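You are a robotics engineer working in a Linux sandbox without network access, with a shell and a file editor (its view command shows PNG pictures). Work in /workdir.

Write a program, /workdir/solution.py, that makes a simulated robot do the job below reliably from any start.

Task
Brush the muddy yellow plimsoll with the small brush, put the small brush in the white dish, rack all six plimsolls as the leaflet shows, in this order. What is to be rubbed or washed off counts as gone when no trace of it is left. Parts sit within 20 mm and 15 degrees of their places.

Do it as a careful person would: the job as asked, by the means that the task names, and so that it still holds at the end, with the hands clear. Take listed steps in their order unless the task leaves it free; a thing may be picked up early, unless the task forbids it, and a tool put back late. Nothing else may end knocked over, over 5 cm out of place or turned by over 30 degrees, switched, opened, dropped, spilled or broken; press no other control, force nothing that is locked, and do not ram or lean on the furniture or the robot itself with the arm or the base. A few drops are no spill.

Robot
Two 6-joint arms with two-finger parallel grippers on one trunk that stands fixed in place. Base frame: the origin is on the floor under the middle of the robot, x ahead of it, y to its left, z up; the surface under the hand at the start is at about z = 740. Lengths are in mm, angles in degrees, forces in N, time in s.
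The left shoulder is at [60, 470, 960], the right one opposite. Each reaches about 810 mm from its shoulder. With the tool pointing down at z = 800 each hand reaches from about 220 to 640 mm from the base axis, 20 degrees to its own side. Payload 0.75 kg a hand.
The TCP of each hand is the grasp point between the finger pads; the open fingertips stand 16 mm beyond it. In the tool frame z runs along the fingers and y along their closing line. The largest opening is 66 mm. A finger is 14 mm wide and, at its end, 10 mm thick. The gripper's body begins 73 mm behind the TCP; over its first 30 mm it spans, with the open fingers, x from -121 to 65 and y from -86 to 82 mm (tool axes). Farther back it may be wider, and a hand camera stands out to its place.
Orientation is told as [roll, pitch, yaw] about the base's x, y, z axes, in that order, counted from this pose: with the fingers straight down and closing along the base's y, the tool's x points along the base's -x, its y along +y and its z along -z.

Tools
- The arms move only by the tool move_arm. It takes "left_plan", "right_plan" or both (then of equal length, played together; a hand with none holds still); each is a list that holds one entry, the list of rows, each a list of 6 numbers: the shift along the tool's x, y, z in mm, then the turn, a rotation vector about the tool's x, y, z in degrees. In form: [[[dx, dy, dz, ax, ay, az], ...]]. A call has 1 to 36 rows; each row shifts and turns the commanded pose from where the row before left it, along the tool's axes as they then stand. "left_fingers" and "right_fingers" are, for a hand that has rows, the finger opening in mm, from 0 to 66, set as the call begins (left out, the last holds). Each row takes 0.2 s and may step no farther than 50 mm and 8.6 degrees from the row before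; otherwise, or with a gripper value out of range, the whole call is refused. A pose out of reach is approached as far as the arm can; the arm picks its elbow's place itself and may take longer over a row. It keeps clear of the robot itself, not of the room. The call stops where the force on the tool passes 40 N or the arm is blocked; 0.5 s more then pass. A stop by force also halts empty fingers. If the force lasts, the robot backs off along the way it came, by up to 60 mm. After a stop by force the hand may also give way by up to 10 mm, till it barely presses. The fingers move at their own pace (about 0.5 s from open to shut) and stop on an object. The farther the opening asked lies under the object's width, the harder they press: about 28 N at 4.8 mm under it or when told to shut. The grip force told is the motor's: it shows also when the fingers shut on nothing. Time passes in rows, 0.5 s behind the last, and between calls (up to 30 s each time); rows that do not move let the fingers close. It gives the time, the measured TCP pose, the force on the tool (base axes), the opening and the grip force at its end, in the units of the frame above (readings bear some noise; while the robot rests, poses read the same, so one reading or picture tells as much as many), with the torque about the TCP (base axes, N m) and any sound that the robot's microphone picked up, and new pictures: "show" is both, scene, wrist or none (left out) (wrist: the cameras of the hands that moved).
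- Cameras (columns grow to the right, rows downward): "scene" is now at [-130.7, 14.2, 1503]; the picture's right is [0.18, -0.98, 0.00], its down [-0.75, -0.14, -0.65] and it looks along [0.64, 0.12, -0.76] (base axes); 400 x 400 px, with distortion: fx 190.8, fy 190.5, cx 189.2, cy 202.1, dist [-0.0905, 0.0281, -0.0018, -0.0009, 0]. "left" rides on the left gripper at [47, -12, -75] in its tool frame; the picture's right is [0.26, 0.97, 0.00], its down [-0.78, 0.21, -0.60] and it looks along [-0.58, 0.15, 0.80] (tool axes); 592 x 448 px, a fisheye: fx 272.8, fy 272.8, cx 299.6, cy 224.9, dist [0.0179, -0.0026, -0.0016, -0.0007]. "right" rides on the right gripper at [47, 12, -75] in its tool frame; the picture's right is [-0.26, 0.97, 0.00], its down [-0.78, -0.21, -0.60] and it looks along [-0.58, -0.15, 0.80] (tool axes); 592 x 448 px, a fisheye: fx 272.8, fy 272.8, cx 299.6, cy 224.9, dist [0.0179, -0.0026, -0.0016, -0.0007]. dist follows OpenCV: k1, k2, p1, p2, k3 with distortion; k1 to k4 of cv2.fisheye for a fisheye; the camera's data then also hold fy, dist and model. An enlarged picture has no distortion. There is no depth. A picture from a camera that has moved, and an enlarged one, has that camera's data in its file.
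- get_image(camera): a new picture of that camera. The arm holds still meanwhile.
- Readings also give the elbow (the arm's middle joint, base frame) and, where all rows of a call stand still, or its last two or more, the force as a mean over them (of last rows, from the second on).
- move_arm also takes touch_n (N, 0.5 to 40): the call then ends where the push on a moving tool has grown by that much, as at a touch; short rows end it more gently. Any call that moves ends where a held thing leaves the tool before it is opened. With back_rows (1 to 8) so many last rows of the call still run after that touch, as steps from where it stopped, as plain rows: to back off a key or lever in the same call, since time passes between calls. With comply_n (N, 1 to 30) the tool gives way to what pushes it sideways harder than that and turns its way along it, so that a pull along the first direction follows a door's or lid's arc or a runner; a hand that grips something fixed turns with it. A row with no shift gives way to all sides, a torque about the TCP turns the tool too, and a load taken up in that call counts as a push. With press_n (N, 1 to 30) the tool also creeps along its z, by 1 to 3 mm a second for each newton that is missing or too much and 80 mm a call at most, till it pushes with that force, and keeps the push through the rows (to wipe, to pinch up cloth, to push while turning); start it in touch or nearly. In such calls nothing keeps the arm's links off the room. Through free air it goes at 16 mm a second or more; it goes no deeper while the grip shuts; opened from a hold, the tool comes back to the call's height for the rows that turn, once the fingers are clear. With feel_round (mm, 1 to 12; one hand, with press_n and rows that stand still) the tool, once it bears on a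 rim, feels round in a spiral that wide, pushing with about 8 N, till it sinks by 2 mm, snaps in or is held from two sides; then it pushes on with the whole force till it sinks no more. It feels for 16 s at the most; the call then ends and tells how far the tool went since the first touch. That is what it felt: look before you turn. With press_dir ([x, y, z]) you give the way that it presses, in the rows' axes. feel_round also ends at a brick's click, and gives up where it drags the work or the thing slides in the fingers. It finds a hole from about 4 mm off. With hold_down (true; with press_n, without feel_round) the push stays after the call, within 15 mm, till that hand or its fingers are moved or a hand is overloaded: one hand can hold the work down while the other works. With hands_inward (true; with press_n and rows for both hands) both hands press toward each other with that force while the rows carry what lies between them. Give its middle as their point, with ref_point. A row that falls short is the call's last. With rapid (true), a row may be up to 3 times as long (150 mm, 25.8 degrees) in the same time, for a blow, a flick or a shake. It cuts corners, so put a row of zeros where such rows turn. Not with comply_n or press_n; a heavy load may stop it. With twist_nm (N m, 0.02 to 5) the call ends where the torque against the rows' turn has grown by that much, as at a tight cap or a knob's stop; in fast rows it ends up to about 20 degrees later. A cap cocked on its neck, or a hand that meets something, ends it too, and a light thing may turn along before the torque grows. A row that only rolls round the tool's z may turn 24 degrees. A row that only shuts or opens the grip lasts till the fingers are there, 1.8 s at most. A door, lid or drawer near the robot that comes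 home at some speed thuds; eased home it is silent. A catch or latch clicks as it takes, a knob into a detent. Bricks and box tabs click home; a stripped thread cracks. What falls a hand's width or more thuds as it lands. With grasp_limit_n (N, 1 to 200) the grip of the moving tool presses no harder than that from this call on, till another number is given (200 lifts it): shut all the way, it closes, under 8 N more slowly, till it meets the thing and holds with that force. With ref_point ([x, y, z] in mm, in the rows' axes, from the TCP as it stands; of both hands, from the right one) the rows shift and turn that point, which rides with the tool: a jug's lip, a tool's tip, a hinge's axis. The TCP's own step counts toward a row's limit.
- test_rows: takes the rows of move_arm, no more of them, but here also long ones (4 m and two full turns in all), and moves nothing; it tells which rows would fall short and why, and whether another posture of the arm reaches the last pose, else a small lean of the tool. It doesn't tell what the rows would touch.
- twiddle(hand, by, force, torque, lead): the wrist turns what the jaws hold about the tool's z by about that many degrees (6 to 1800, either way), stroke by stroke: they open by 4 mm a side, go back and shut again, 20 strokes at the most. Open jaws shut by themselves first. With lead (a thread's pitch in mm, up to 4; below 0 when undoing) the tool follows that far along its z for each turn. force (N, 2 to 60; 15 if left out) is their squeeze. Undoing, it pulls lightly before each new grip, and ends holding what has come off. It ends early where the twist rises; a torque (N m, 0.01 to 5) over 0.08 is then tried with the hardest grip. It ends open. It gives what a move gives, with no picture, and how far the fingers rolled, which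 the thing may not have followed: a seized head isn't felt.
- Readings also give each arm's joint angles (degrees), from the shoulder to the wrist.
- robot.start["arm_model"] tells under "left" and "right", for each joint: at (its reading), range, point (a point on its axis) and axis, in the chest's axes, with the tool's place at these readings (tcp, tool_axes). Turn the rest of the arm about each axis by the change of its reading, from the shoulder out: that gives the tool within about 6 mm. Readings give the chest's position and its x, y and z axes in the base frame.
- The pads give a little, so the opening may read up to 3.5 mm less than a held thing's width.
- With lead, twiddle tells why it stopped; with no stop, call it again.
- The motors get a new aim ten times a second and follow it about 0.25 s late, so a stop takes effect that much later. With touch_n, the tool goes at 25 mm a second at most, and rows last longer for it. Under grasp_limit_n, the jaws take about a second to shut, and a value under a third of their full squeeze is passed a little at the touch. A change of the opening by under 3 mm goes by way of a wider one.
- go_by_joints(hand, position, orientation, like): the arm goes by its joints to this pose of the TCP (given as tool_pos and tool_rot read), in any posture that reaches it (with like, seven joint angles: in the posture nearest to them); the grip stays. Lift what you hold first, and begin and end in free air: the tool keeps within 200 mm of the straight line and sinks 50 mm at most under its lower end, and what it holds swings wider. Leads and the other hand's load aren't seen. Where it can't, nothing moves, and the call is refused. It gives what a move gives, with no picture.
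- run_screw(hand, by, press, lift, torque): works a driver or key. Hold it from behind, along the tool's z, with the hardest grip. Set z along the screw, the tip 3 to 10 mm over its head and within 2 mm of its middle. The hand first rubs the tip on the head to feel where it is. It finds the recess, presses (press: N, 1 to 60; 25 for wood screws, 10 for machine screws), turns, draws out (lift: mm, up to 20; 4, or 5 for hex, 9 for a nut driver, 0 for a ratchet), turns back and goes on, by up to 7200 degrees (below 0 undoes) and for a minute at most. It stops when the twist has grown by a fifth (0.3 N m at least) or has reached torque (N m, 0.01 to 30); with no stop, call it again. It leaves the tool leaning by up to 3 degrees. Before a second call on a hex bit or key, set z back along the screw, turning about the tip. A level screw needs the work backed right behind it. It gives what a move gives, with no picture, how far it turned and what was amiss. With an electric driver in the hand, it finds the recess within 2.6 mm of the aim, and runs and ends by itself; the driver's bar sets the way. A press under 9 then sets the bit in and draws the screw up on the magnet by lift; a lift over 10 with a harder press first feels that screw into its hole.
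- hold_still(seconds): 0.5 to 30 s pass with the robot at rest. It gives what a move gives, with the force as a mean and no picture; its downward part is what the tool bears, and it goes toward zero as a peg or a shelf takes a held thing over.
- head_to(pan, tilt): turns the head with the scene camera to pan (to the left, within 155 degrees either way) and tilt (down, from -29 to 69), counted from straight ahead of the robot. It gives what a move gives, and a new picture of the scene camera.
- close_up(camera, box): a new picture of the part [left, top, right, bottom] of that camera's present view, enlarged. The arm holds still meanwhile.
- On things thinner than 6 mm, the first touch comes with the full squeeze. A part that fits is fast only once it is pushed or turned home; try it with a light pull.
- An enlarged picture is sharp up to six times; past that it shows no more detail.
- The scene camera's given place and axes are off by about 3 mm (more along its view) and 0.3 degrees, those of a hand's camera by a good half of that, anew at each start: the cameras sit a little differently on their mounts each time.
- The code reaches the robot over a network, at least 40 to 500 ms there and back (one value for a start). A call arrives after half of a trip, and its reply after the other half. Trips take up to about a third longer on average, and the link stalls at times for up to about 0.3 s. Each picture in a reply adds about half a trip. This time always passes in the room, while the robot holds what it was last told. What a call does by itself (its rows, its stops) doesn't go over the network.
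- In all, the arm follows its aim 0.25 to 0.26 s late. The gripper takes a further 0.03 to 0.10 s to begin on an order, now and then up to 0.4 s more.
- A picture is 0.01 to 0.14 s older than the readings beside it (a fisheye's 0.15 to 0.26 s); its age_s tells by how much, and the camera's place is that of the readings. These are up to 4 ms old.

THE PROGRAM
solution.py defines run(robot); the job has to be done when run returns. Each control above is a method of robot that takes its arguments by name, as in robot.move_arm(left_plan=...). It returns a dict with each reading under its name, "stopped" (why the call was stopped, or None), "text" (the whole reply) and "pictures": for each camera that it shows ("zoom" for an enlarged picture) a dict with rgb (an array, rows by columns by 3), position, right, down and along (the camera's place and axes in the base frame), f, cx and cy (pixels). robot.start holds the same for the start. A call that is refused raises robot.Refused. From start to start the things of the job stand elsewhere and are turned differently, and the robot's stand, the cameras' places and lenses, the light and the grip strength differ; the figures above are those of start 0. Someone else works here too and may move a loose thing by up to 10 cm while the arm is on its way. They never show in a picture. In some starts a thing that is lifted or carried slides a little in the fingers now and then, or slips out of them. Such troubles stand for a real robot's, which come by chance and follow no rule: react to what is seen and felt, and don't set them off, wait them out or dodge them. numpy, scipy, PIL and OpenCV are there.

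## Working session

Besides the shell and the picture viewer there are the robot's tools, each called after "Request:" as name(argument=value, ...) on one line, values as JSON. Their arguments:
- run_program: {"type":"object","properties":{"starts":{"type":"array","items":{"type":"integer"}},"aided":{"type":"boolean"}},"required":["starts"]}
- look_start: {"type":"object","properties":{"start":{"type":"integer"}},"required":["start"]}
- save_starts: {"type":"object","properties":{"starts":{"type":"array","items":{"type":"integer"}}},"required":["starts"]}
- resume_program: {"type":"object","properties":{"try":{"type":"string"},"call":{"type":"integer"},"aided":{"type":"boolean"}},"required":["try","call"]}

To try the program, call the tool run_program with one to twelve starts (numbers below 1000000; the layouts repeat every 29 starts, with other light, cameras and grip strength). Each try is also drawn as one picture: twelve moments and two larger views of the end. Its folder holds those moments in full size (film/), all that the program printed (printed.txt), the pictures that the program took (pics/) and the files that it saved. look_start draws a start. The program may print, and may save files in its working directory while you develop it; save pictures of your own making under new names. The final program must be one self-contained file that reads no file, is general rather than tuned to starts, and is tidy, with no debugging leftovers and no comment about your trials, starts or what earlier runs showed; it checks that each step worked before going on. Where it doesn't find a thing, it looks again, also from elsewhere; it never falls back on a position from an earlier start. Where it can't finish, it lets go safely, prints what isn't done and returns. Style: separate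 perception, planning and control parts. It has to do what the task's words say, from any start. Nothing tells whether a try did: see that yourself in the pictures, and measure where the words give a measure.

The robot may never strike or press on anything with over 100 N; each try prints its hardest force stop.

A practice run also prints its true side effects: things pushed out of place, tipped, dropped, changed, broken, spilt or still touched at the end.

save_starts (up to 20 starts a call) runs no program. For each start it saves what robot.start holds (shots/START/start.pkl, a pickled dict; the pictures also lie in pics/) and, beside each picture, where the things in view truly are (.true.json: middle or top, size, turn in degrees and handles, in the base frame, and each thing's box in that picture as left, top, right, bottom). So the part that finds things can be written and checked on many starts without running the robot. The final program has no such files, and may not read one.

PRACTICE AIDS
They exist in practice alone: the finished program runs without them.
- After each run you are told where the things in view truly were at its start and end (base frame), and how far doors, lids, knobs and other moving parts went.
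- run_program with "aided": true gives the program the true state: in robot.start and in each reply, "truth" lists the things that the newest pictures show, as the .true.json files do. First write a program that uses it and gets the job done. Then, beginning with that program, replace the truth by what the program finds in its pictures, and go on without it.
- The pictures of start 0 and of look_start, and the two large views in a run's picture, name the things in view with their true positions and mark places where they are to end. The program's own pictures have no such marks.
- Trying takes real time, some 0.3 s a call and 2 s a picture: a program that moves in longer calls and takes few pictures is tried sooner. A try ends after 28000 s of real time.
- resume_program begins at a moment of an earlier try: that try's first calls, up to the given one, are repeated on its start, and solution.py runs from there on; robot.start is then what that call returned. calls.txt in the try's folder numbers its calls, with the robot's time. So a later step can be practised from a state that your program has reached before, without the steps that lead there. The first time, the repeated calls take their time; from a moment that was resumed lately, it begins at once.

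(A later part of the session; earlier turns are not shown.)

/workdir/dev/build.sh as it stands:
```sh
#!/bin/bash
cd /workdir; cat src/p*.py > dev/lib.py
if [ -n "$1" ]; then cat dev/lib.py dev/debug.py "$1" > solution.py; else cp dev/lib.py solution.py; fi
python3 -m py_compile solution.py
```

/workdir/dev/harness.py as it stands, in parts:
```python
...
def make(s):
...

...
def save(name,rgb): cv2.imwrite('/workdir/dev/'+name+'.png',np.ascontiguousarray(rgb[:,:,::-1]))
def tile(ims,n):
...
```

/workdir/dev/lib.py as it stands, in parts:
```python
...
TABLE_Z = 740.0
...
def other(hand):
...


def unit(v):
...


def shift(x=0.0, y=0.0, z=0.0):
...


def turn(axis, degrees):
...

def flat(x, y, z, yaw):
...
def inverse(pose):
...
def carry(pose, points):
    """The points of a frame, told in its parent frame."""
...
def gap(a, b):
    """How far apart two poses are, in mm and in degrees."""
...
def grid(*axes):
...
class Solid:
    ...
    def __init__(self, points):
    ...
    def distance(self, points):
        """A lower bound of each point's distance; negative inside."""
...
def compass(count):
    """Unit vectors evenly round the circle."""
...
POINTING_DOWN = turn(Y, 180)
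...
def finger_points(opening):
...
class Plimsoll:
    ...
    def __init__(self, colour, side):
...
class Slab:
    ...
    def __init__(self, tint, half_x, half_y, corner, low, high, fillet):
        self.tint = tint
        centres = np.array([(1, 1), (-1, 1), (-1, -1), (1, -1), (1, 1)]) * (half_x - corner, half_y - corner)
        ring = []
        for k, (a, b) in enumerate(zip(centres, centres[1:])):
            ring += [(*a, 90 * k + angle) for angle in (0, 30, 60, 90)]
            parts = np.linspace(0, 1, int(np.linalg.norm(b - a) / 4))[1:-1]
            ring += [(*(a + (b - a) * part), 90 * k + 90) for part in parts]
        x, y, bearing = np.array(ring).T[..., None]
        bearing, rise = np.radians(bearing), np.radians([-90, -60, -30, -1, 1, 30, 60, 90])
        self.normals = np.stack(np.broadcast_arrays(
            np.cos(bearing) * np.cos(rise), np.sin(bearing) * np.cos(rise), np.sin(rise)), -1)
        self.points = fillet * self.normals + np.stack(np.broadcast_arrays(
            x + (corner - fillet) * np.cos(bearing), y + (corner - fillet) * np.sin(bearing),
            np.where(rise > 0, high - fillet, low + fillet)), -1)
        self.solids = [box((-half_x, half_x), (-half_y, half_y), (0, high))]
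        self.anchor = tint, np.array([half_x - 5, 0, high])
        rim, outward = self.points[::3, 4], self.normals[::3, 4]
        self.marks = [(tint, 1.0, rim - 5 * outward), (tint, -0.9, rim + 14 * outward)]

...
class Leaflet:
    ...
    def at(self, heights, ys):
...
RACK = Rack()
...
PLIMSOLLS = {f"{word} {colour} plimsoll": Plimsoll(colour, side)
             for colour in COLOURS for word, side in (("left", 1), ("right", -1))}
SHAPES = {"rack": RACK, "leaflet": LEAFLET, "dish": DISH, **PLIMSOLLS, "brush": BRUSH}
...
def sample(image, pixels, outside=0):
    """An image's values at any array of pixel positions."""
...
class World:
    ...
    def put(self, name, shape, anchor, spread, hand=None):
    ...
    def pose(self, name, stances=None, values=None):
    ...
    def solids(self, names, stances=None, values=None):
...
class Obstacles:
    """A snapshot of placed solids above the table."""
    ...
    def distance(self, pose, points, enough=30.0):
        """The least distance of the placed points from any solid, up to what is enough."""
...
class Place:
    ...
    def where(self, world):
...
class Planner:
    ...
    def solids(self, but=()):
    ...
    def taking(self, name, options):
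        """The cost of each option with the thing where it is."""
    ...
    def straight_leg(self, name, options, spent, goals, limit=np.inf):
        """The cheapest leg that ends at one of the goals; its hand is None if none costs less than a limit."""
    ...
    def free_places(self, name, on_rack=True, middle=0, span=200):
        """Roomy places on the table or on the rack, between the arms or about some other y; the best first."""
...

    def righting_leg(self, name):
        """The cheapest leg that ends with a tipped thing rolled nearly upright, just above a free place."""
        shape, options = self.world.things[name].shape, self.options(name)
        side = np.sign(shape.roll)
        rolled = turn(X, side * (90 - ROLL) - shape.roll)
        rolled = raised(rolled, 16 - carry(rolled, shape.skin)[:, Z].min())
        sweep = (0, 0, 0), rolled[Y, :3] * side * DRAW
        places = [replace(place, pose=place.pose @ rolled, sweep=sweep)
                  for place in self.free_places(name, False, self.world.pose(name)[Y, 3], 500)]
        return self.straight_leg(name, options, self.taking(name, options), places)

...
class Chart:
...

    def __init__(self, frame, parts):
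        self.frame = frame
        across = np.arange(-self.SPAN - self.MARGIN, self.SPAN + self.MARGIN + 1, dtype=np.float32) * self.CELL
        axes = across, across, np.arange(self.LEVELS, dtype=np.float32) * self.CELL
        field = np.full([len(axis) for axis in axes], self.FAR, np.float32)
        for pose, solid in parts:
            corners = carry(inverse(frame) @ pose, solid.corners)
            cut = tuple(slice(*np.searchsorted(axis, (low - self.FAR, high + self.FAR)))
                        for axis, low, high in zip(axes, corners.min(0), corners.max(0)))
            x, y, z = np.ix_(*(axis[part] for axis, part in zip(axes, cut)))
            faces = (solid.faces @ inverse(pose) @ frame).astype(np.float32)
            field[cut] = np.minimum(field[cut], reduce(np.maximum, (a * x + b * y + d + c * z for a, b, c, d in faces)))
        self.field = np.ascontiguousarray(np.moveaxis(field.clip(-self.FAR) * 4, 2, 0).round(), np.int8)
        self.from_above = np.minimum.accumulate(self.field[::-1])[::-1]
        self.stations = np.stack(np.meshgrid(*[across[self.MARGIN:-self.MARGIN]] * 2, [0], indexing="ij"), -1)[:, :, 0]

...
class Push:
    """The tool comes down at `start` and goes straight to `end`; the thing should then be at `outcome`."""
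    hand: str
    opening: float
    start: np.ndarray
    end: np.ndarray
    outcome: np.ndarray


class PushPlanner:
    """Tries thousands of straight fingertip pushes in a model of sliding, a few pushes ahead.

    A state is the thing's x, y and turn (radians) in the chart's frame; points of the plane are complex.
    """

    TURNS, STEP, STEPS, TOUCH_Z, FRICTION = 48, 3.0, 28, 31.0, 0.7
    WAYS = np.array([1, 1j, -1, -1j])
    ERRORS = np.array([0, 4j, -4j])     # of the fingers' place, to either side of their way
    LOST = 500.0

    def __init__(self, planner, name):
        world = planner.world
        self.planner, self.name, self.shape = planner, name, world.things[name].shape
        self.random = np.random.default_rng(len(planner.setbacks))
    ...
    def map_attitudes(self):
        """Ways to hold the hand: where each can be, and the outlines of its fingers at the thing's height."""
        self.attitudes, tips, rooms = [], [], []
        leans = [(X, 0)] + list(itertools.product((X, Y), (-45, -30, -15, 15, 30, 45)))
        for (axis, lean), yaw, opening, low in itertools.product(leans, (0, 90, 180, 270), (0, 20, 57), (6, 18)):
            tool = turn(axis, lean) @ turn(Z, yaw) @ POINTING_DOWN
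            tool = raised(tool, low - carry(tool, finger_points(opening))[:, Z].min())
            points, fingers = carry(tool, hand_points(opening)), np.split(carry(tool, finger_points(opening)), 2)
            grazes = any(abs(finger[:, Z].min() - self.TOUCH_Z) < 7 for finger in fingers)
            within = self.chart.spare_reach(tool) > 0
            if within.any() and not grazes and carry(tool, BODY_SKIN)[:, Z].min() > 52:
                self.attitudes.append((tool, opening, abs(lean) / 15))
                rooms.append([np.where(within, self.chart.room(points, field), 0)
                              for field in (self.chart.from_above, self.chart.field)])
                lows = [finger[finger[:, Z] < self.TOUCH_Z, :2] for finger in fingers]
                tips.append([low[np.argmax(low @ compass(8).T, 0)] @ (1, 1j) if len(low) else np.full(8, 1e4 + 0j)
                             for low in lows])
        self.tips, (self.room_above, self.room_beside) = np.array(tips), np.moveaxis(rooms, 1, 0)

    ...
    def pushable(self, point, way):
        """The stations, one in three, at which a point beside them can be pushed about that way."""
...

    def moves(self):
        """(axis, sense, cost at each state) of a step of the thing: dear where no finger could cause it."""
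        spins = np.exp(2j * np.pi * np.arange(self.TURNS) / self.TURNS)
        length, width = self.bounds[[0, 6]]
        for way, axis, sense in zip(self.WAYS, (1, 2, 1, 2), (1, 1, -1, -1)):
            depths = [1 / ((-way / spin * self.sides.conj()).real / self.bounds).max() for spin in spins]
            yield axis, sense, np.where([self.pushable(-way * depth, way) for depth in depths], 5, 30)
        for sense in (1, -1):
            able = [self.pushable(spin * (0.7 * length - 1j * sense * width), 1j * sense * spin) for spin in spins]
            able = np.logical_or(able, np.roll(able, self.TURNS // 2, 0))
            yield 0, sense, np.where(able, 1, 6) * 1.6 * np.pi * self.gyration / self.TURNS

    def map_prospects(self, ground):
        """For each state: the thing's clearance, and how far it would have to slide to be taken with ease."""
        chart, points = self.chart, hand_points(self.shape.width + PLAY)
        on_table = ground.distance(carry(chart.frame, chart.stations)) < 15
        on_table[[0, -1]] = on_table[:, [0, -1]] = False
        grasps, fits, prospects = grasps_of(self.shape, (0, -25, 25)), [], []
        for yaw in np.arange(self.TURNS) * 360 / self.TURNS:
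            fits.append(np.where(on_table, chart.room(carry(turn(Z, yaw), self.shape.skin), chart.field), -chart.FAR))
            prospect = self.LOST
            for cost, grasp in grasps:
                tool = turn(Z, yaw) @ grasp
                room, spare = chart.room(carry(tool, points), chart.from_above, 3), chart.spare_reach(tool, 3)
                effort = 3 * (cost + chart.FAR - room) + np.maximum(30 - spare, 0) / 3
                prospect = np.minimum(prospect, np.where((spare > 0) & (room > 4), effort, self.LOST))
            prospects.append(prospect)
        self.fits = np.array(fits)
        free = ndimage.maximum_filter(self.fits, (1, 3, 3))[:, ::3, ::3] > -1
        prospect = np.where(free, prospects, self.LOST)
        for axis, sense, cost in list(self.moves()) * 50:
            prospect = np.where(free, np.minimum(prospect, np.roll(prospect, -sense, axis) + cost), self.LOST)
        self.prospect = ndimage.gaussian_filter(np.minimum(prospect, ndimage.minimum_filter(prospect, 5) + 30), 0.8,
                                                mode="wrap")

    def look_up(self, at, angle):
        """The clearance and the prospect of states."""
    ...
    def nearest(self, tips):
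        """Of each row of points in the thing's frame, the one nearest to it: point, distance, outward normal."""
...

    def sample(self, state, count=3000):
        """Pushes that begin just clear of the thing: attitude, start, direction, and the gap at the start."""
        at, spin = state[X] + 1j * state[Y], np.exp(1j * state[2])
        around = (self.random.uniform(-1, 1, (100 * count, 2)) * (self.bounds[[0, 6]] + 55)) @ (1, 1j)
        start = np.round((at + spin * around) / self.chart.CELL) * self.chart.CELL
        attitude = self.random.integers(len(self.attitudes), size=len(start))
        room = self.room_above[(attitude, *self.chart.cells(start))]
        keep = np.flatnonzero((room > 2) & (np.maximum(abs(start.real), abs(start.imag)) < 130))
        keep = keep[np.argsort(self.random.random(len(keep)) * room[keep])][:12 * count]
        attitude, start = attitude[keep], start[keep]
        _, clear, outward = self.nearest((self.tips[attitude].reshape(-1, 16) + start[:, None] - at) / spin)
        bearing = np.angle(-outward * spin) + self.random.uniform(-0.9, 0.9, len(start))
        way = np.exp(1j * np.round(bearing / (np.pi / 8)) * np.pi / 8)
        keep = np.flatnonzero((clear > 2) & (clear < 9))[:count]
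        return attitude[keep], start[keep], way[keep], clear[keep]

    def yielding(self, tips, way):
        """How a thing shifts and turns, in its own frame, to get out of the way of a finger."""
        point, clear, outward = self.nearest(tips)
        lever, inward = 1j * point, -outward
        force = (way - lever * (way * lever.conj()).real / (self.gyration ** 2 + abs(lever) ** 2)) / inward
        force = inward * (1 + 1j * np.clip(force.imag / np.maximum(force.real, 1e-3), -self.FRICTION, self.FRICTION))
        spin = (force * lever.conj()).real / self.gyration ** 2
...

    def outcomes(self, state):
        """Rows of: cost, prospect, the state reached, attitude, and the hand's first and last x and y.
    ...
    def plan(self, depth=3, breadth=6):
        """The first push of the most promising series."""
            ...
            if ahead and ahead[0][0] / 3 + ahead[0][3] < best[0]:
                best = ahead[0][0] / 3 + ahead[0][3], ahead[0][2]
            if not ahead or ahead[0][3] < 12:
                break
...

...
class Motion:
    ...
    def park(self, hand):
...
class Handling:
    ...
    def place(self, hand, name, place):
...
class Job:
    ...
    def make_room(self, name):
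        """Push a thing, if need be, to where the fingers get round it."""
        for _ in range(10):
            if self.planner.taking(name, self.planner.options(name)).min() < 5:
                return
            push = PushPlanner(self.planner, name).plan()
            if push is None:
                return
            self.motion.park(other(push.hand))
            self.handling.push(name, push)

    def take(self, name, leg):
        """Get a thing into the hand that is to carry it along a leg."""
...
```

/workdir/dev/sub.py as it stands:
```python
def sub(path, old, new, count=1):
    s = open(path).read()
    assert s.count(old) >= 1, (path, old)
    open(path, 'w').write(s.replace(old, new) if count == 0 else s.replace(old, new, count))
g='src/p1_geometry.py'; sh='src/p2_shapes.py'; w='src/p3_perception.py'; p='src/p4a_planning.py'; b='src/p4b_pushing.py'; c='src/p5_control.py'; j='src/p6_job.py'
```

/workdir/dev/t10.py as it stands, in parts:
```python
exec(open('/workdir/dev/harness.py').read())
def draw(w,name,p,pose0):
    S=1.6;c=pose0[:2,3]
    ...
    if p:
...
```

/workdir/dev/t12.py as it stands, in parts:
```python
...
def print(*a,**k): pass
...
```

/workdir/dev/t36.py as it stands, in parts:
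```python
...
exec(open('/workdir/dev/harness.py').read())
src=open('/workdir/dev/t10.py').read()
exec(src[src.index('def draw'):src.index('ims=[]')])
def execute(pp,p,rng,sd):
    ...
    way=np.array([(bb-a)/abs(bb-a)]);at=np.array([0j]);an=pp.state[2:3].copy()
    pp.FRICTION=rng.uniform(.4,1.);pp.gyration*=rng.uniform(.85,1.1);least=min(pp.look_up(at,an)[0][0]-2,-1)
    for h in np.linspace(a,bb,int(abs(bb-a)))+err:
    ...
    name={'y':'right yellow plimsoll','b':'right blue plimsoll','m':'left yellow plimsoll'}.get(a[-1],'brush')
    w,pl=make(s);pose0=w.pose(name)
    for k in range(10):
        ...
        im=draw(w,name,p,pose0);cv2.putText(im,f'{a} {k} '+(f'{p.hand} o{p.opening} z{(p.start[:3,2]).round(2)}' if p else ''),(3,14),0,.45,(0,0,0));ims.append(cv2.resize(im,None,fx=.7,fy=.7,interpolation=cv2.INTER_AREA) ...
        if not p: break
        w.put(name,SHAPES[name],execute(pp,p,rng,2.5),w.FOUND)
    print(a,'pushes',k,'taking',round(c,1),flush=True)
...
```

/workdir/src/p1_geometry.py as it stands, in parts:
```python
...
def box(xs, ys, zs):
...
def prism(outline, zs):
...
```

```bash
cd /workdir; export OMP_NUM_THREADS=1; cat > dev/t37.py <<'E'
exec(open('/workdir/dev/harness.py').read())
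import re
recs=[]
for f in sorted(sum((glob.glob(f'/workdir/runs/{r}*/printed.txt') for r in sys.argv[1:]),[])):
    L=[l for l in open(f) if l.startswith('PUSH')]
    for a,b in zip(L,L[1:]):
        if a.startswith('PUSH right') or a.startswith('PUSH left'):
            if b.startswith('PUSHED to ('):
                n=[float(x) for x in re.findall(r'-?\d+\.?\d*',a)];m=[float(x) for x in re.findall(r'-?\d+\.?\d*',b)]
                recs.append((n[0],n[1:4],n[4:7],np.array(n[7:10]),(n[10],n[11],n[13]),(n[15],n[16],n[18]),(m[0],m[1],m[3])))
pp=PushPlanner.__new__(PushPlanner);pp.sides=compass(24)@(1,1j)
sharp=(grid((-52.5,52.5),(-18.3,18.3),[0])[:,:2]@compass(24).T).max(0);roundd=(grid((-44.1,44.1),(-9.9,9.9),[0])[:,:2]@compass(24).T).max(0)+8.4
def sim(r,yaw,mu,gy,bounds,zt=31):
    o,s,e,ax,fr,_,_=r
    ax=unit(ax);lean=np.round(np.degrees(np.arcsin(ax[:2]))/15)*15
    tool=shift(z=s[2]-740)@turn(X,lean[1])@turn(Y,-lean[0])@turn(Z,yaw)@POINTING_DOWN
    F=np.split(carry(tool,finger_points(o)),2);lows=[f[f[:,2]<zt,:2] for f in F]
    tips=[l[np.argmax(l@compass(8).T,0)]@(1,1j) if len(l) else np.full(8,1e4+0j) for l in lows]
    pp.FRICTION,pp.gyration,pp.bounds=mu,gy,bounds
    a=s[0]+1j*s[1];b=e[0]+1j*e[1];way=np.array([(b-a)/abs(b-a)]);at=np.array([fr[0]+1j*fr[1]]);an=np.radians([fr[2]])
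    for h in np.linspace(a,b,int(abs(b-a)/3)+1):
        for t in tips:
            sp=np.exp(1j*an);m,tt=pp.yielding((t[None]+(h-at)[:,None])/sp[:,None],way/sp);at=at+m*sp;an=an+tt
    return np.array([at[0].real,at[0].imag,np.degrees(an[0])])
def d(p,q): return np.array([p[0]-q[0],p[1]-q[1],(p[2]-q[2]+90)%180-90])
yaws=[min((0,90,180,270),key=lambda y:np.linalg.norm(d(sim(r,y,.7,.75*sharp.max(),sharp),r[5]))) for r in recs]
for bn,bd in (('sharp',sharp),('round',roundd),('round-2',roundd-2)):
  for gy in (30,40):
    print(bn,gy,[round(np.mean([np.linalg.norm(d(sim(r,y,mu,gy,bd,28),r[6])) for r,y in zip(recs,yaws)]),1) for mu in (0,.1,.2,.3,.45,.7,1)])
for r,y in zip(recs,yaws): print(y,d(r[6],r[4]),d(sim(r,y,.7,.75*sharp.max(),sharp),r[4]),d(sim(r,y,.3,35,roundd-1,28),r[4]))
E
python3 dev/t37.py 023 024 025 029 | sed 's/np.float64//g'
```

```text
sharp 30 [(8.3), (9.6), (11.1), (12.9), (14.6), (16.1), (16.7)]
sharp 40 [(7.5), (7.5), (8.2), (9.3), (11.2), (13.9), (14.7)]
round 30 [(6.8), (6.7), (7.5), (8.1), (10.2), (12.5), (13.2)]
round 40 [(6.9), (6.4), (6.5), (7.1), (7.9), (10.3), (11.3)]
round-2 30 [(7.9), (7.6), (8.0), (8.4), (9.2), (10.5), (11.3)]
round-2 40 [(7.9), (7.3), (7.2), (7.5), (8.0), (8.8), (9.8)]
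0 [32. -9.  4.] [ 27.6 -10.3  23.1] [22.7 -3.3 21.4]
0 [15.  0.  7.] [13.1 -4.9 18.2] [0. 0. 0.]
0 [-75. -22.  10.] [-81.6   1.9  -2.1] [-80.6   2.3  -2.6]
0 [  8. -38.  15.] [  2.3 -41.4   8.4] [  2.9 -39.9  11.6]
270 [20. -3.  6.] [ 42.6 -16.4  32. ] [33.  -5.2 27.3]
0 [ 66. -12.   6.] [59.8 -1.  38.2] [ 61.9 -12.8  18.1]
90 [  2. -50.  28.] [  4.9 -60.   14.8] [  0.4 -58.   16.1]
0 [-20. -38.   9.] [-36.1 -36.1  -0.1] [-23.5 -37.    1.9]
0 [ 29. -48.   6.] [ 47.9 -41.   14.5] [ 33.3 -46.7  11.9]
180 [  6. -21.  25.] [  2.6 -29.6  23.5] [  4.7 -22.8  27.3]
180 [-23. -32. -35.] [-19.1 -30.2 -31.3] [-17.6 -26.4 -37.2]
90 [0. 0. 0.] [18.3 -6.4 22.2] [0. 0. 0.]
90 [0. 0. 0.] [19.7 -6.8 22.2] [0. 0. 0.]
270 [0. 0. 0.] [19.  -6.5 22.3] [0. 0. 0.]
270 [0. 0. 0.] [19.1 -6.6 23.7] [0. 0. 0.]
270 [4. 1. 2.] [19.9 -6.8 22.4] [ 2.   0.4 -0. ]
90 [ 0. -2.  0.] [10.6 -3.6 12.6] [0. 0. 0.]
270 [0. 1. 0.] [16.9 -5.9 21.9] [0. 0. 0.]
270 [7. 0. 2.] [26.9 -8.2 30. ] [14.9 -1.7 14.5]
90 [16. -1.  8.] [13.4 -4.7 15.9] [5.6 1.  1.3]
180 [ 1.  1. -5.] [ 7.4 -2.7 10.6] [1.6 0.5 0.6]
90 [8. 2. 4.] [ 8.9 -3.2 11.4] [0. 0. 0.]
270 [-1. -2. -2.] [ 7.6 -2.9 11. ] [0. 0. 0.]
180 [1. 1. 1.] [ 6.9 -2.6  9.2] [0. 0. 0.]
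180 [-1.  1. -1.] [16.4 -4.3 21.2] [4.9 0.7 2.7]
90 [1. 0. 1.] [16.3 -4.6 21. ] [0. 0. 0.]
270 [ 0. -2.  0.] [ 8.2 -3.  11.3] [0. 0. 0.]
180 [3. 1. 1.] [ 8.7 -3.   9.4] [ 7.3 -0.9  7.7]
180 [2. 1. 0.] [ 6.8 -2.6  9.6] [1.1 0.4 0. ]
0 [6. 1. 1.] [ 8.5 -3.1 12. ] [0. 0. 0.]
90 [12.  0.  3.] [14.8 -4.3 19.7] [0. 0. 0.]
90 [8. 1. 3.] [ 6.7 -2.2  9.6] [0. 0. 0.]
0 [12.  0.  5.] [ 6.  -1.7  7.5] [2.9 0.6 2.1]
0 [7. 0. 2.] [ 7.3 -1.5  6. ] [5.  0.5 2.8]
0 [-1.  5. -6.] [-3.6  2.6 -7.3] [ 0.5  1.  -1.1]
0 [9. 1. 4.] [ 6.5 -1.7  8.4] [1.6 0.6 0.6]
0 [-1.  7. -8.] [-4.1  3.1 -8.4] [ 0.2  0.7 -1. ]
0 [3. 2. 0.] [ 6.8 -2.2  9.9] [0. 0. 0.]
```

```bash
cd /workdir; export OMP_NUM_THREADS=1; grep -n "^def prism" -A4 src/p1_geometry.py; grep -n "^class Solid" -A42 src/p1_geometry.py; cat > /tmp/ed.py <<'E'
exec(open('dev/sub.py').read())
sub(b,'48, 3.0, 28, 31.0, 0.7','48, 3.0, 28, 30.0, 0.15')
sub(b,'''        leans = [(X, 0)] + list(itertools.product((X, Y), (-45, -30, -15, 15, 30, 45)))
        for (axis, lean), yaw, opening, low in itertools.product(leans, (0, 90, 180, 270), (0, 20, 57), (6, 18)):
            tool = turn(axis, lean) @ turn(Z, yaw) @ POINTING_DOWN
''','''        leans = [(a, b) for a, b in grid(*[range(-45, 46, 15)] * 2) if a * b == 0 or abs(a) <= 30 and -30 <= b < 0]
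        for lean, yaw, opening, low in itertools.product(leans, (0, 90, 180, 270), (0, 20, 57), (6, 18)):
            tool = turn(Y, lean[1]) @ turn(X, lean[0]) @ turn(Z, yaw) @ POINTING_DOWN
''')
sub(b,'abs(lean) / 15','np.hypot(*lean) / 15')
sub(b,'< 7 for finger','< 6 for finger')
sub(b,'(clear < 9)','(clear < 14)')
sub(sh,'''        self.solids = [box((-half_x, half_x), (-half_y, half_y), (0, high))]
''','''        outline = [(a * (half_x - cut), b * (half_y - 0.6 * corner + cut))
                   for a, b, cut in grid((1, -1), (1, -1), (0, 0.6 * corner))]
        self.solids = [prism(outline, (0, high))]
''')
E
python3 /tmp/ed.py; ./dev/build.sh dev/e0.py; sed -i 's/rng.uniform(.4,1.)/rng.uniform(0,.35)/' dev/t36.py
(python3 dev/t36.py m 0 20 3 > /tmp/a.log 2>&1 &  python3 dev/t36.py m2 0 8 > /tmp/b.log 2>&1; wait); cat /tmp/a.log /tmp/b.log; cat > dev/both.sh <<'E'
python3 -c "
import cv2,numpy as np
a,b=cv2.imread('/workdir/dev/m.png'),cv2.imread('/workdir/dev/m2.png');cv2.imwrite('/workdir/dev/m.png',np.vstack([a,b]))"
E
bash dev/both.sh
```

```text
158:def prism(outline, zs):
159-    return Solid([(x, y, z) for x, y in outline for z in zs])
160-
161-
162-# =============================================================================
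112:class Solid:
113-    """The convex hull of some points."""
114-
115-    def __init__(self, points):
116-        hull = ConvexHull(points)
117-        self.corners = hull.points[hull.vertices]
118-        self.faces = np.unique(hull.equations.round(3), axis=0)
119-        self.triangles = hull.points[hull.simplices]
120-        self.middle = (self.corners.min(0) + self.corners.max(0)) / 2
121-        self.radius = np.linalg.norm(self.corners - self.middle, axis=1).max()
122-
123-    def distance(self, points):
124-        """A lower bound of each point's distance; negative inside."""
125-        return (points @ self.faces[:, :3].T + self.faces[:, 3]).max(-1)
126-
127-    def hides(self, eye, points):
128-        """Whether the solid lies between the eye and each point."""
129-        height = self.faces[:, :3] @ eye + self.faces[:, 3]
130-        slope = (points - eye) @ self.faces[:, :3].T
131-        part = -height / np.where(slope == 0, 1e-9, slope)
132-        enter = np.where(slope < 0, part, 0).max(1)
133-        leave = np.where(slope >= 0, part, 0.99).min(1)
134-        return enter < np.minimum(leave, 0.99)
135-
136-    def skin(self, spacing):
137-        """Points on the surface, about so far apart."""
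138-        points = []
139-        for a, b, c in self.triangles:
140-            n = int(max(np.linalg.norm(e) for e in (a - b, b - c, c - a)) / spacing) + 1
141-            points += [a + (b - a) * i / n + (c - a) * j / n
142-                       for i in range(n + 1) for j in range(n + 1 - i)]
143-        points = np.array(points)
144-        first = np.unique((points / spacing).round(), axis=0, return_index=True)[1]
145-        return np.vstack([self.corners, points[first]])
146-
147-
148-def box(xs, ys, zs):
149-    return Solid(grid(xs, ys, zs))
150-
151-
152-def compass(count):
153-    """Unit vectors evenly round the circle."""
154-    angle = np.linspace(0, 2 * np.pi, count, endpoint=False)
  20 0 prospect 33 times 9 3
20 pushes 1 taking 0.3
  3 0 prospect 284 times 8 6
  3 1 prospect 72 times 7 8
  3 2 prospect 90 times 7 5
  3 3 prospect 91 times 7 3
  3 4 prospect 101 times 7 3
    jam
  3 5 prospect 105 times 7 2
  3 6 prospect 137 times 7 1
  3 7 prospect 174 times 7 1
3 pushes 7 taking inf
  8 0 prospect 148 times 9 1
  8 1 prospect 148 times 7 0
8 pushes 1 taking inf
```

View /workdir/dev/m.png

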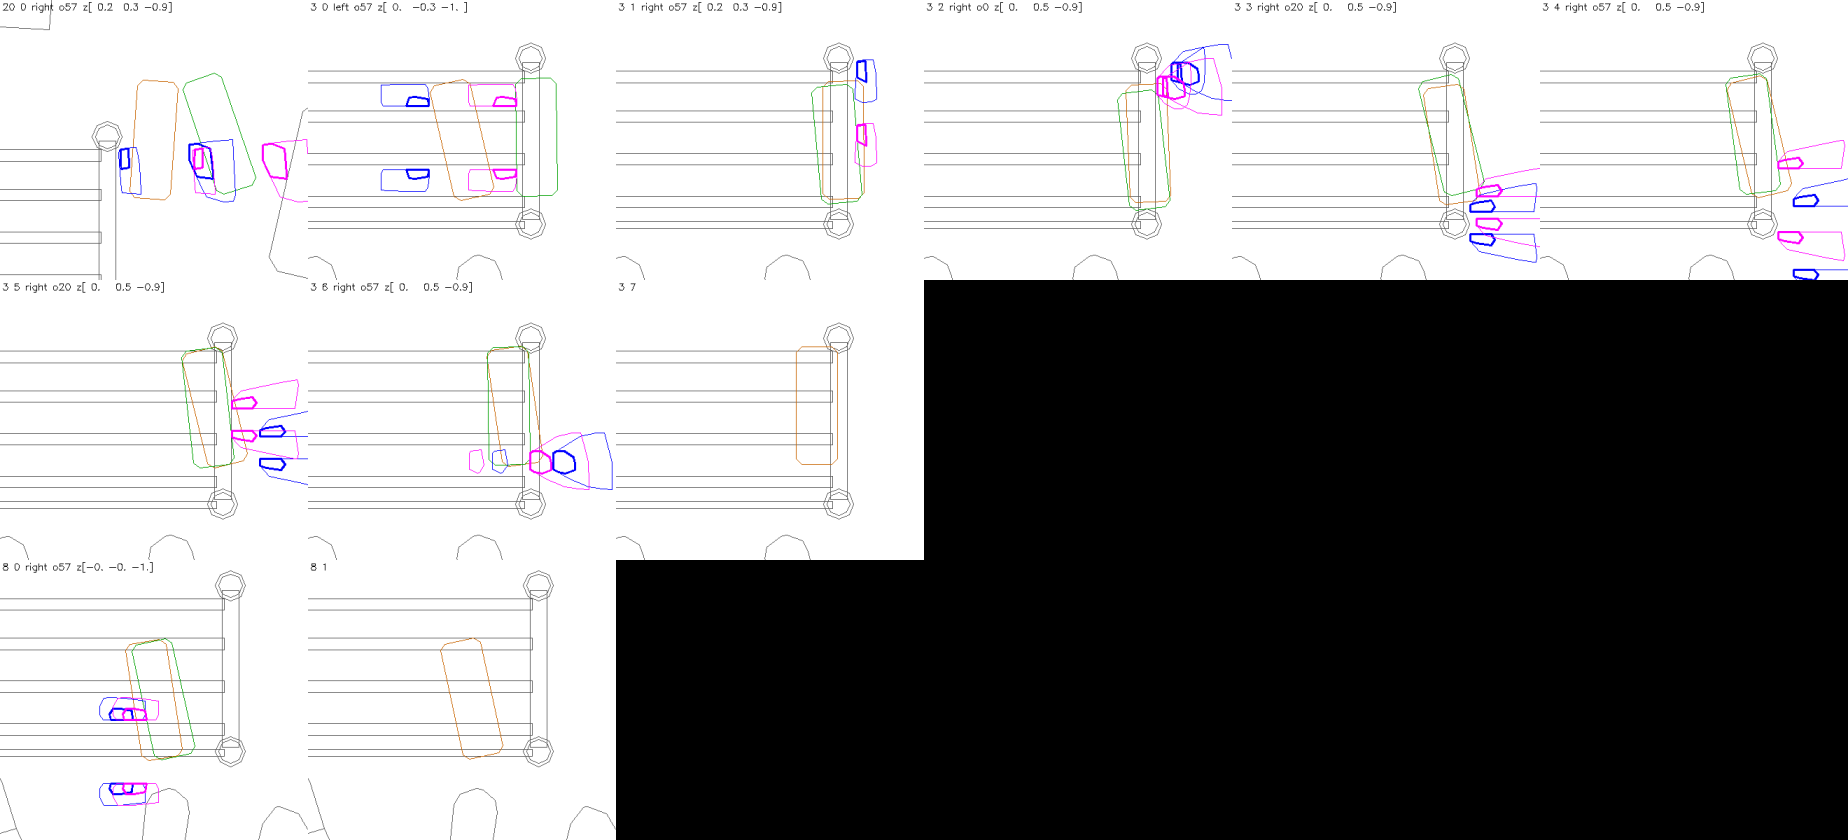

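```bash
cd /workdir; export OMP_NUM_THREADS=1; cat > /tmp/ed.py <<'E'
exec(open('dev/sub.py').read())
s=open(b).read()
i=s.index('    def moves(self):'); k=s.index('    def map_prospects(')
s=s[:i]+'''    def moves(self, stride=15.0):
        """For short pushes at points all round the thing: the state that each state leads to, and the cost."""
        length, width = self.bounds[[0, 6]]
        states = np.indices((self.TURNS, *self.access[0, ::3, ::3].shape))
        spins = np.exp(2j * np.pi * np.arange(self.TURNS) / self.TURNS)
        contacts = [(part * length - way * width, way) for part in (-0.75, -0.35, 0, 0.35, 0.75) for way in (1j, -1j)]
        for point, way in contacts + [(-length, 1), (length, -1)]:
            turning = (point.conjugate() * way).imag / self.gyration ** 2
            amount = stride / (1 + (turning * self.gyration) ** 2) ** 0.5
            slid = spins * way * amount / (3 * self.chart.CELL)
            steps = np.round([0 * slid.real + turning * amount * self.TURNS / (2 * np.pi), slid.real, slid.imag])
            able = [self.pushable(spin * (point + way * stride / 2), spin * way) for spin in spins]
            yield (np.ravel_multi_index(states + steps[..., None, None].astype(int), states.shape[1:],
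                                        ("wrap", "clip", "clip")), np.where(able, 1, 10) * stride)

'''+s[k:]
open(b,'w').write(s)
sub(b,'''        prospect = np.where(free, prospects, self.LOST)
        for axis, sense, cost in list(self.moves()) * 50:
            prospect = np.where(free, np.minimum(prospect, np.roll(prospect, -sense, axis) + cost), self.LOST)
''','''        prospect = np.where(free, prospects, self.LOST)
        for after, cost in list(self.moves()) * 12:
            prospect = np.where(free, np.minimum(prospect, prospect.flat[after] + cost), self.LOST)
''')
E
python3 /tmp/ed.py; ./dev/build.sh dev/e0.py
cat > dev/t38.py <<'E'
exec(open('/workdir/dev/harness.py').read())
src=open('/workdir/dev/t10.py').read()
exec(src[src.index('def draw'):src.index('ims=[]')])
ims=[]
for s in map(int,sys.argv[1:]):
    w,pl=make(s);pp=PushPlanner(pl,'brush');print(len(pp.attitudes),len(pp.sample(pp.state)[0]),len(pp.outcomes(pp.state)),pp.look_up(np.array([0j]),pp.state[2:]))
    for k in range(4):
        im=draw(w,'brush',None,w.pose('brush'));q=carry(pp.chart.frame,pp.chart.stations[pp.access[k]])-w.pose('brush')[:3,3]
        for x,y,_ in q: cv2.circle(im,(int(220-y*1.6),int(200-x*1.6)),0,(0,180,0))
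        ims.append(im)
save('m',tile(ims,4))
E
python3 dev/t38.py 3 8
```

```text
178 34 65 (array([14.], dtype=float32), array([493.1]))
178 412 5 (array([1.], dtype=float32), array([134.2]))
```

View /workdir/dev/m.png

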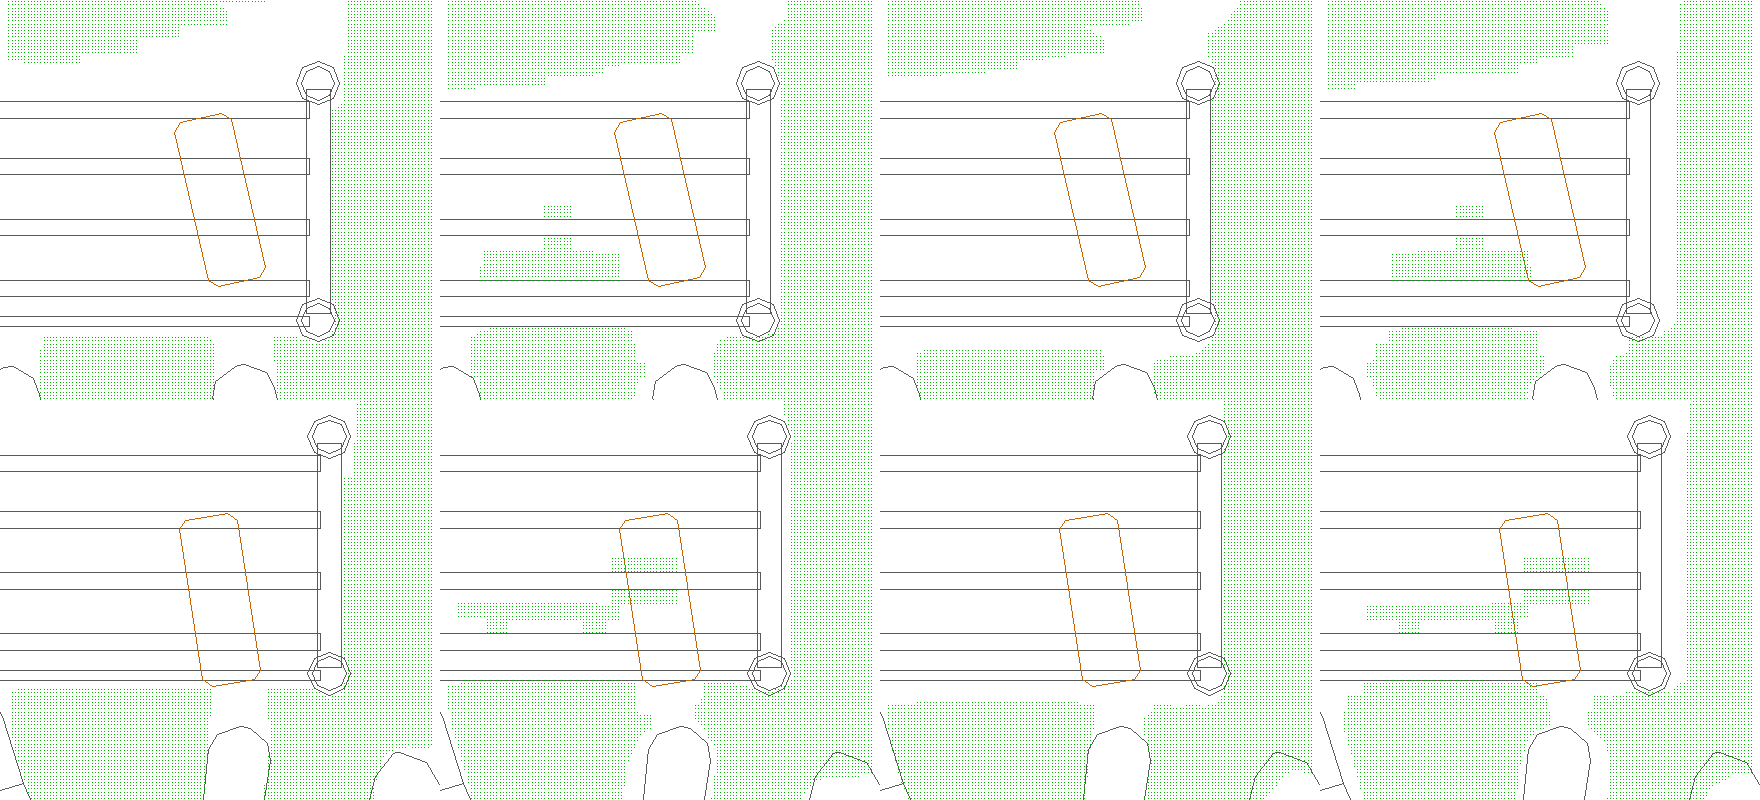

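```bash
cd /workdir; export OMP_NUM_THREADS=1; cat > /tmp/ed.py <<'E'
exec(open('dev/sub.py').read())
s=open(b).read()
i=s.index('    def sample(self'); k=s.index('    def yielding(')
s=s[:i]+'''    def some(self, room, count):
        """Indices of so many at random; rather those with little room, which are the rarer."""
        return np.argsort(self.random.random(len(room)) * room ** 2)[:count]

    def sample(self, state, count=3000):
        """Pushes that begin just clear of the thing: attitude, start, direction, and the gap at the start."""
        cells, stations = self.chart.cells, self.chart.stations @ (1, 1j, 0)
        apart = self.nearest((stations[..., None] - state[X] - 1j * state[Y]) / np.exp(1j * state[2]))[1]
        attitude, x, y = np.nonzero((self.room_above > 2) & (apart < 60))
        keep = self.some(self.room_above[attitude, x, y], 60 * count)
        attitude, start = attitude[keep], stations[x[keep], y[keep]]
        tips = self.tips[attitude].reshape(-1, 16) + start[:, None]
        clear = apart[cells(tips)].min(-1)
        keep, ways = np.flatnonzero((clear > 2) & (clear < 11))[:3 * count], compass(16) @ (1, 1j)
        attitude, start, tips, clear = attitude[keep], start[keep], tips[keep], clear[keep]
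        room = self.room_beside[(attitude[:, None], *cells(start[:, None] + 14 * ways))]
        closing = apart[cells(tips[:, None] + 8 * ways[:, None])].min(-1) < clear[:, None] - 4
        k, way = np.nonzero((room > 2) & closing)
        keep = self.some(room[k, way], count)
        return attitude[k[keep]], start[k[keep]], ways[way[keep]], clear[k[keep]]

'''+s[k:]
open(b,'w').write(s)
sub(b,'''    def __init__(self, frame, parts):
        self.frame = frame''','''    def __init__(self, frame, parts):
        """The rack is fixed and takes no harm from a graze, so it counts as a little thinner."""
        self.frame = frame''')
sub(b,'''            faces = (solid.faces @ inverse(pose) @ frame).astype(np.float32)
''','''            faces = (solid.faces @ inverse(pose) @ frame + (0, 0, 0, 2 * (solid in RACK.solids))).astype(np.float32)
''')
sub(b,'(0, 20, 57), (6, 18))','(0, 20, 57), (7, 19))')
E
python3 /tmp/ed.py; ./dev/build.sh dev/e0.py; python3 dev/t38.py 3 8
(python3 dev/t36.py m 0 3 > /tmp/a.log 2>&1 &  python3 dev/t36.py m2 0 8 > /tmp/b.log 2>&1; wait); cat /tmp/a.log /tmp/b.log; bash dev/both.sh
```

```text
178 476 3300 (array([14.], dtype=float32), array([104.4]))
178 836 338 (array([3.], dtype=float32), array([110.4]))
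  3 0 prospect 104 times 8 8
  3 1 prospect 73 times 8 7
  3 2 prospect 53 times 8 9
  3 3 prospect 52 times 8 7
  3 4 prospect 34 times 9 12
3 pushes 5 taking 3.9
  8 0 prospect 110 times 8 1
  8 1 prospect 120 times 9 2
  8 2 prospect 125 times 8 1
  8 3 prospect 131 times 8 1
  8 4 prospect 151 times 8 1
    jam
  8 5 prospect 164 times 9 0
8 pushes 5 taking inf
```

View /workdir/dev/m.png

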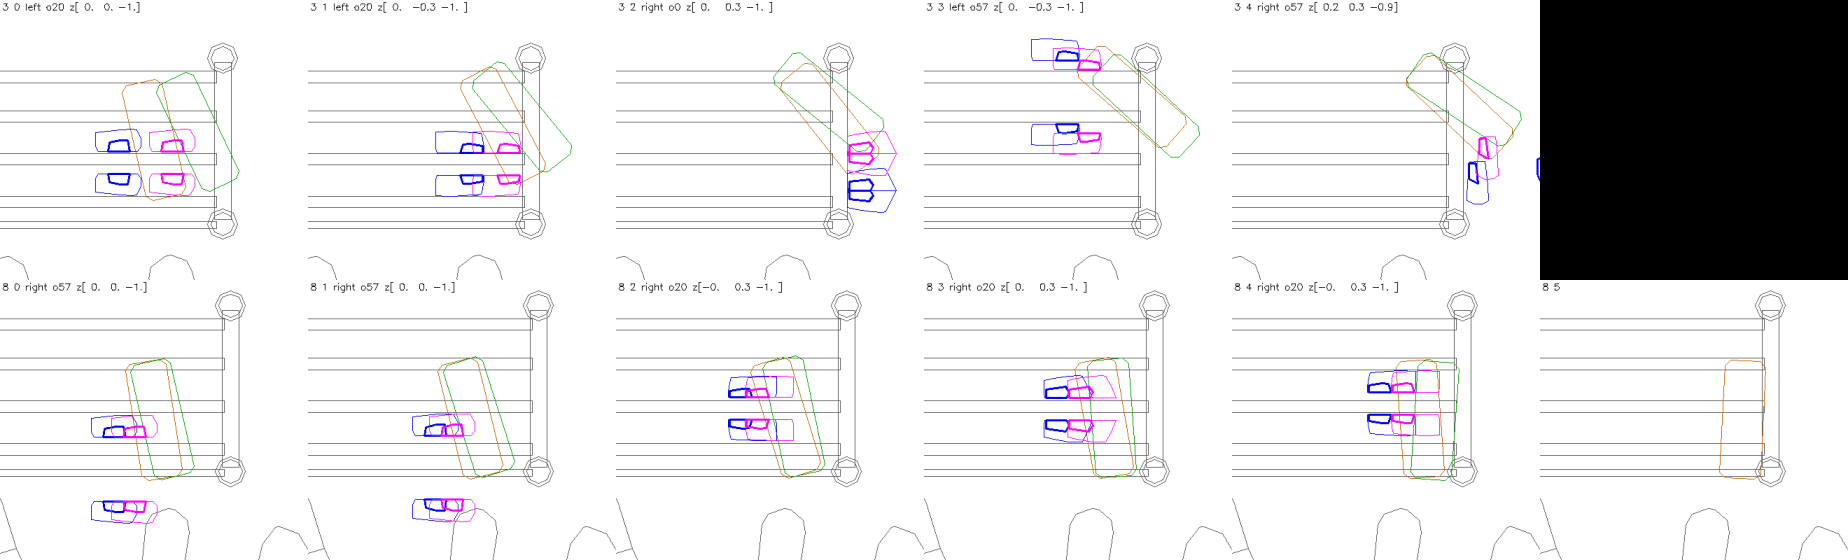

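```bash
cd /workdir; export OMP_NUM_THREADS=1; sed -i "s/    w,pl=make(s);pose0=w.pose(name)/    w,pl=make(s);pose0=w.pose(name)\n    if 'n' in sys.argv[1]: [w.forget(n) for n in PLIMSOLLS if n!=name]/" dev/t36.py
(python3 dev/t36.py mn 0 8 > /tmp/a.log 2>&1 &  python3 dev/t36.py mn2 1 8 > /tmp/b.log 2>&1; wait); cat /tmp/a.log /tmp/b.log; cp dev/mn.png dev/m.png; cp dev/mn2.png dev/m2.png; bash dev/both.sh
```

```text
  8 0 prospect 95 times 10 12
  8 1 prospect 83 times 11 12
  8 2 prospect 47 times 9 9
  8 3 prospect 42 times 9 12
8 pushes 4 taking 2.4
  8 0 prospect 95 times 9 12
  8 1 prospect 85 times 11 11
  8 2 prospect 60 times 9 6
  8 3 prospect 43 times 10 10
8 pushes 4 taking 1.8
```

View /workdir/dev/m.png

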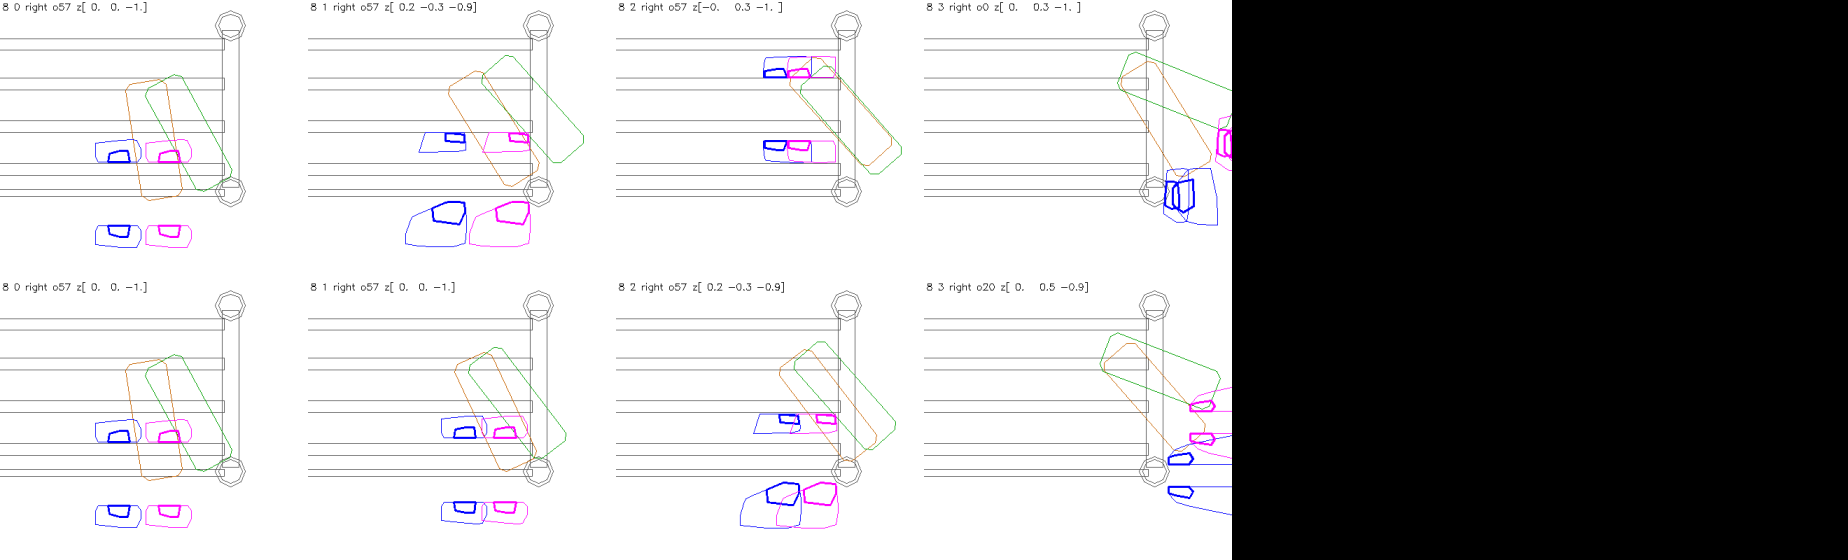

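```bash
cd /workdir; export OMP_NUM_THREADS=1; cat > /tmp/ed.py <<'E'
exec(open('dev/sub.py').read())
sub(b,'''    outcome: np.ndarray

''','''    outcome: np.ndarray
    hopeful: bool = True    # whether the pushes that are to follow it end where the thing can be taken

''')
sub(b,'''                best = ahead[0][0] / 3 + ahead[0][3], ahead[0][2]
''','''                best = ahead[0][0] / 3 + ahead[0][3], replace(ahead[0][2], hopeful=ahead[0][3] < 40)
''')
sub(p,'''    def righting_leg(self, name):''','''    def clearing_leg(self, name):
        """(shoe, leg) that takes the shoe nearest to a thing well away from it; None if none is near."""
        world = self.world
        pose, skin = world.pose(name), world.things[name].shape.skin
        room = {key: Obstacles(world.solids([key])).distance(pose, skin, 60) for key in PLIMSOLLS
                if key != name and key in world.things and world.pose(key)[Z, 3] < TABLE_Z + 20}
        for shoe in sorted((key for key in room if room[key] < 60), key=room.get):
            places = [place for place in self.free_places(shoe, False, world.pose(shoe)[Y, 3], 300)
                      if gap(pose, place.where(world))[0] > 240]
            options = self.options(shoe)
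            leg = self.straight_leg(shoe, options, self.taking(shoe, options), places)
            if leg.hand:
                return shoe, leg
        return None

    def righting_leg(self, name):''')
sub(j,'''        """Push a thing, if need be, to where the fingers get round it."""
        for _ in range(10):
            if self.planner.taking(name, self.planner.options(name)).min() < 5:
                return
            push = PushPlanner(self.planner, name).plan()
            if push is None:
                return
            self.motion.park(other(push.hand))
            self.handling.push(name, push)
''','''        """Push a thing, if need be, to where the fingers get round it; shoes that hinder that go first."""
        for _ in range(12):
            if self.planner.taking(name, self.planner.options(name)).min() < 5:
                return
            push = PushPlanner(self.planner, name).plan()
            clearing = None if push and push.hopeful else self.planner.clearing_leg(name)
            if clearing:
                shoe, leg = clearing
                self.take(shoe, leg)
                self.handling.place(leg.hand, shoe, leg.place)
            elif push:
                self.motion.park(other(push.hand))
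                self.handling.push(name, push)
            else:
                return
''')
E
python3 /tmp/ed.py; ./dev/build.sh dev/e0.py
python3 - <<'E'
s=open('/workdir/dev/t36.py').read()
s=s.replace("        if not p: break\n","""        cl=None if p and p.hopeful else pl.clearing_leg(name)
        if cl: print('    clear',cl[0],cl[1].hand,cl[1].cost,cl[1].place.where(w)[:2,3]);w.put(cl[0],SHAPES[cl[0]],cl[1].place.where(w),w.FOUND);continue
        if not p: break
""")
open('/workdir/dev/t36.py','w').write(s)
E
(python3 dev/t36.py m 2 8 0 6 7 10 13 16 > /tmp/a.log 2>&1 &  python3 dev/t36.py m2 2 17 18 20 24 25 28 3 > /tmp/b.log 2>&1; wait); cat /tmp/a.log /tmp/b.log | grep -v prospect; bash dev/both.sh
```

```text
    clear left blue plimsoll right 0.5625 [ 400. -364.]
8 pushes 5 taking 1.8
0 pushes 1 taking 0.1
6 pushes 2 taking 0.6
7 pushes 1 taking 1.1
10 pushes 1 taking 0.3
13 pushes 1 taking 0.0
16 pushes 1 taking 0.4
17 pushes 1 taking 0.4
18 pushes 1 taking 0.0
20 pushes 1 taking 0.3
24 pushes 1 taking 0.3
25 pushes 1 taking 0.1
28 pushes 1 taking 0.0
    clear left blue plimsoll right 0.6722767699876527 [ 325. -193.]
    jam
3 pushes 9 taking inf
```

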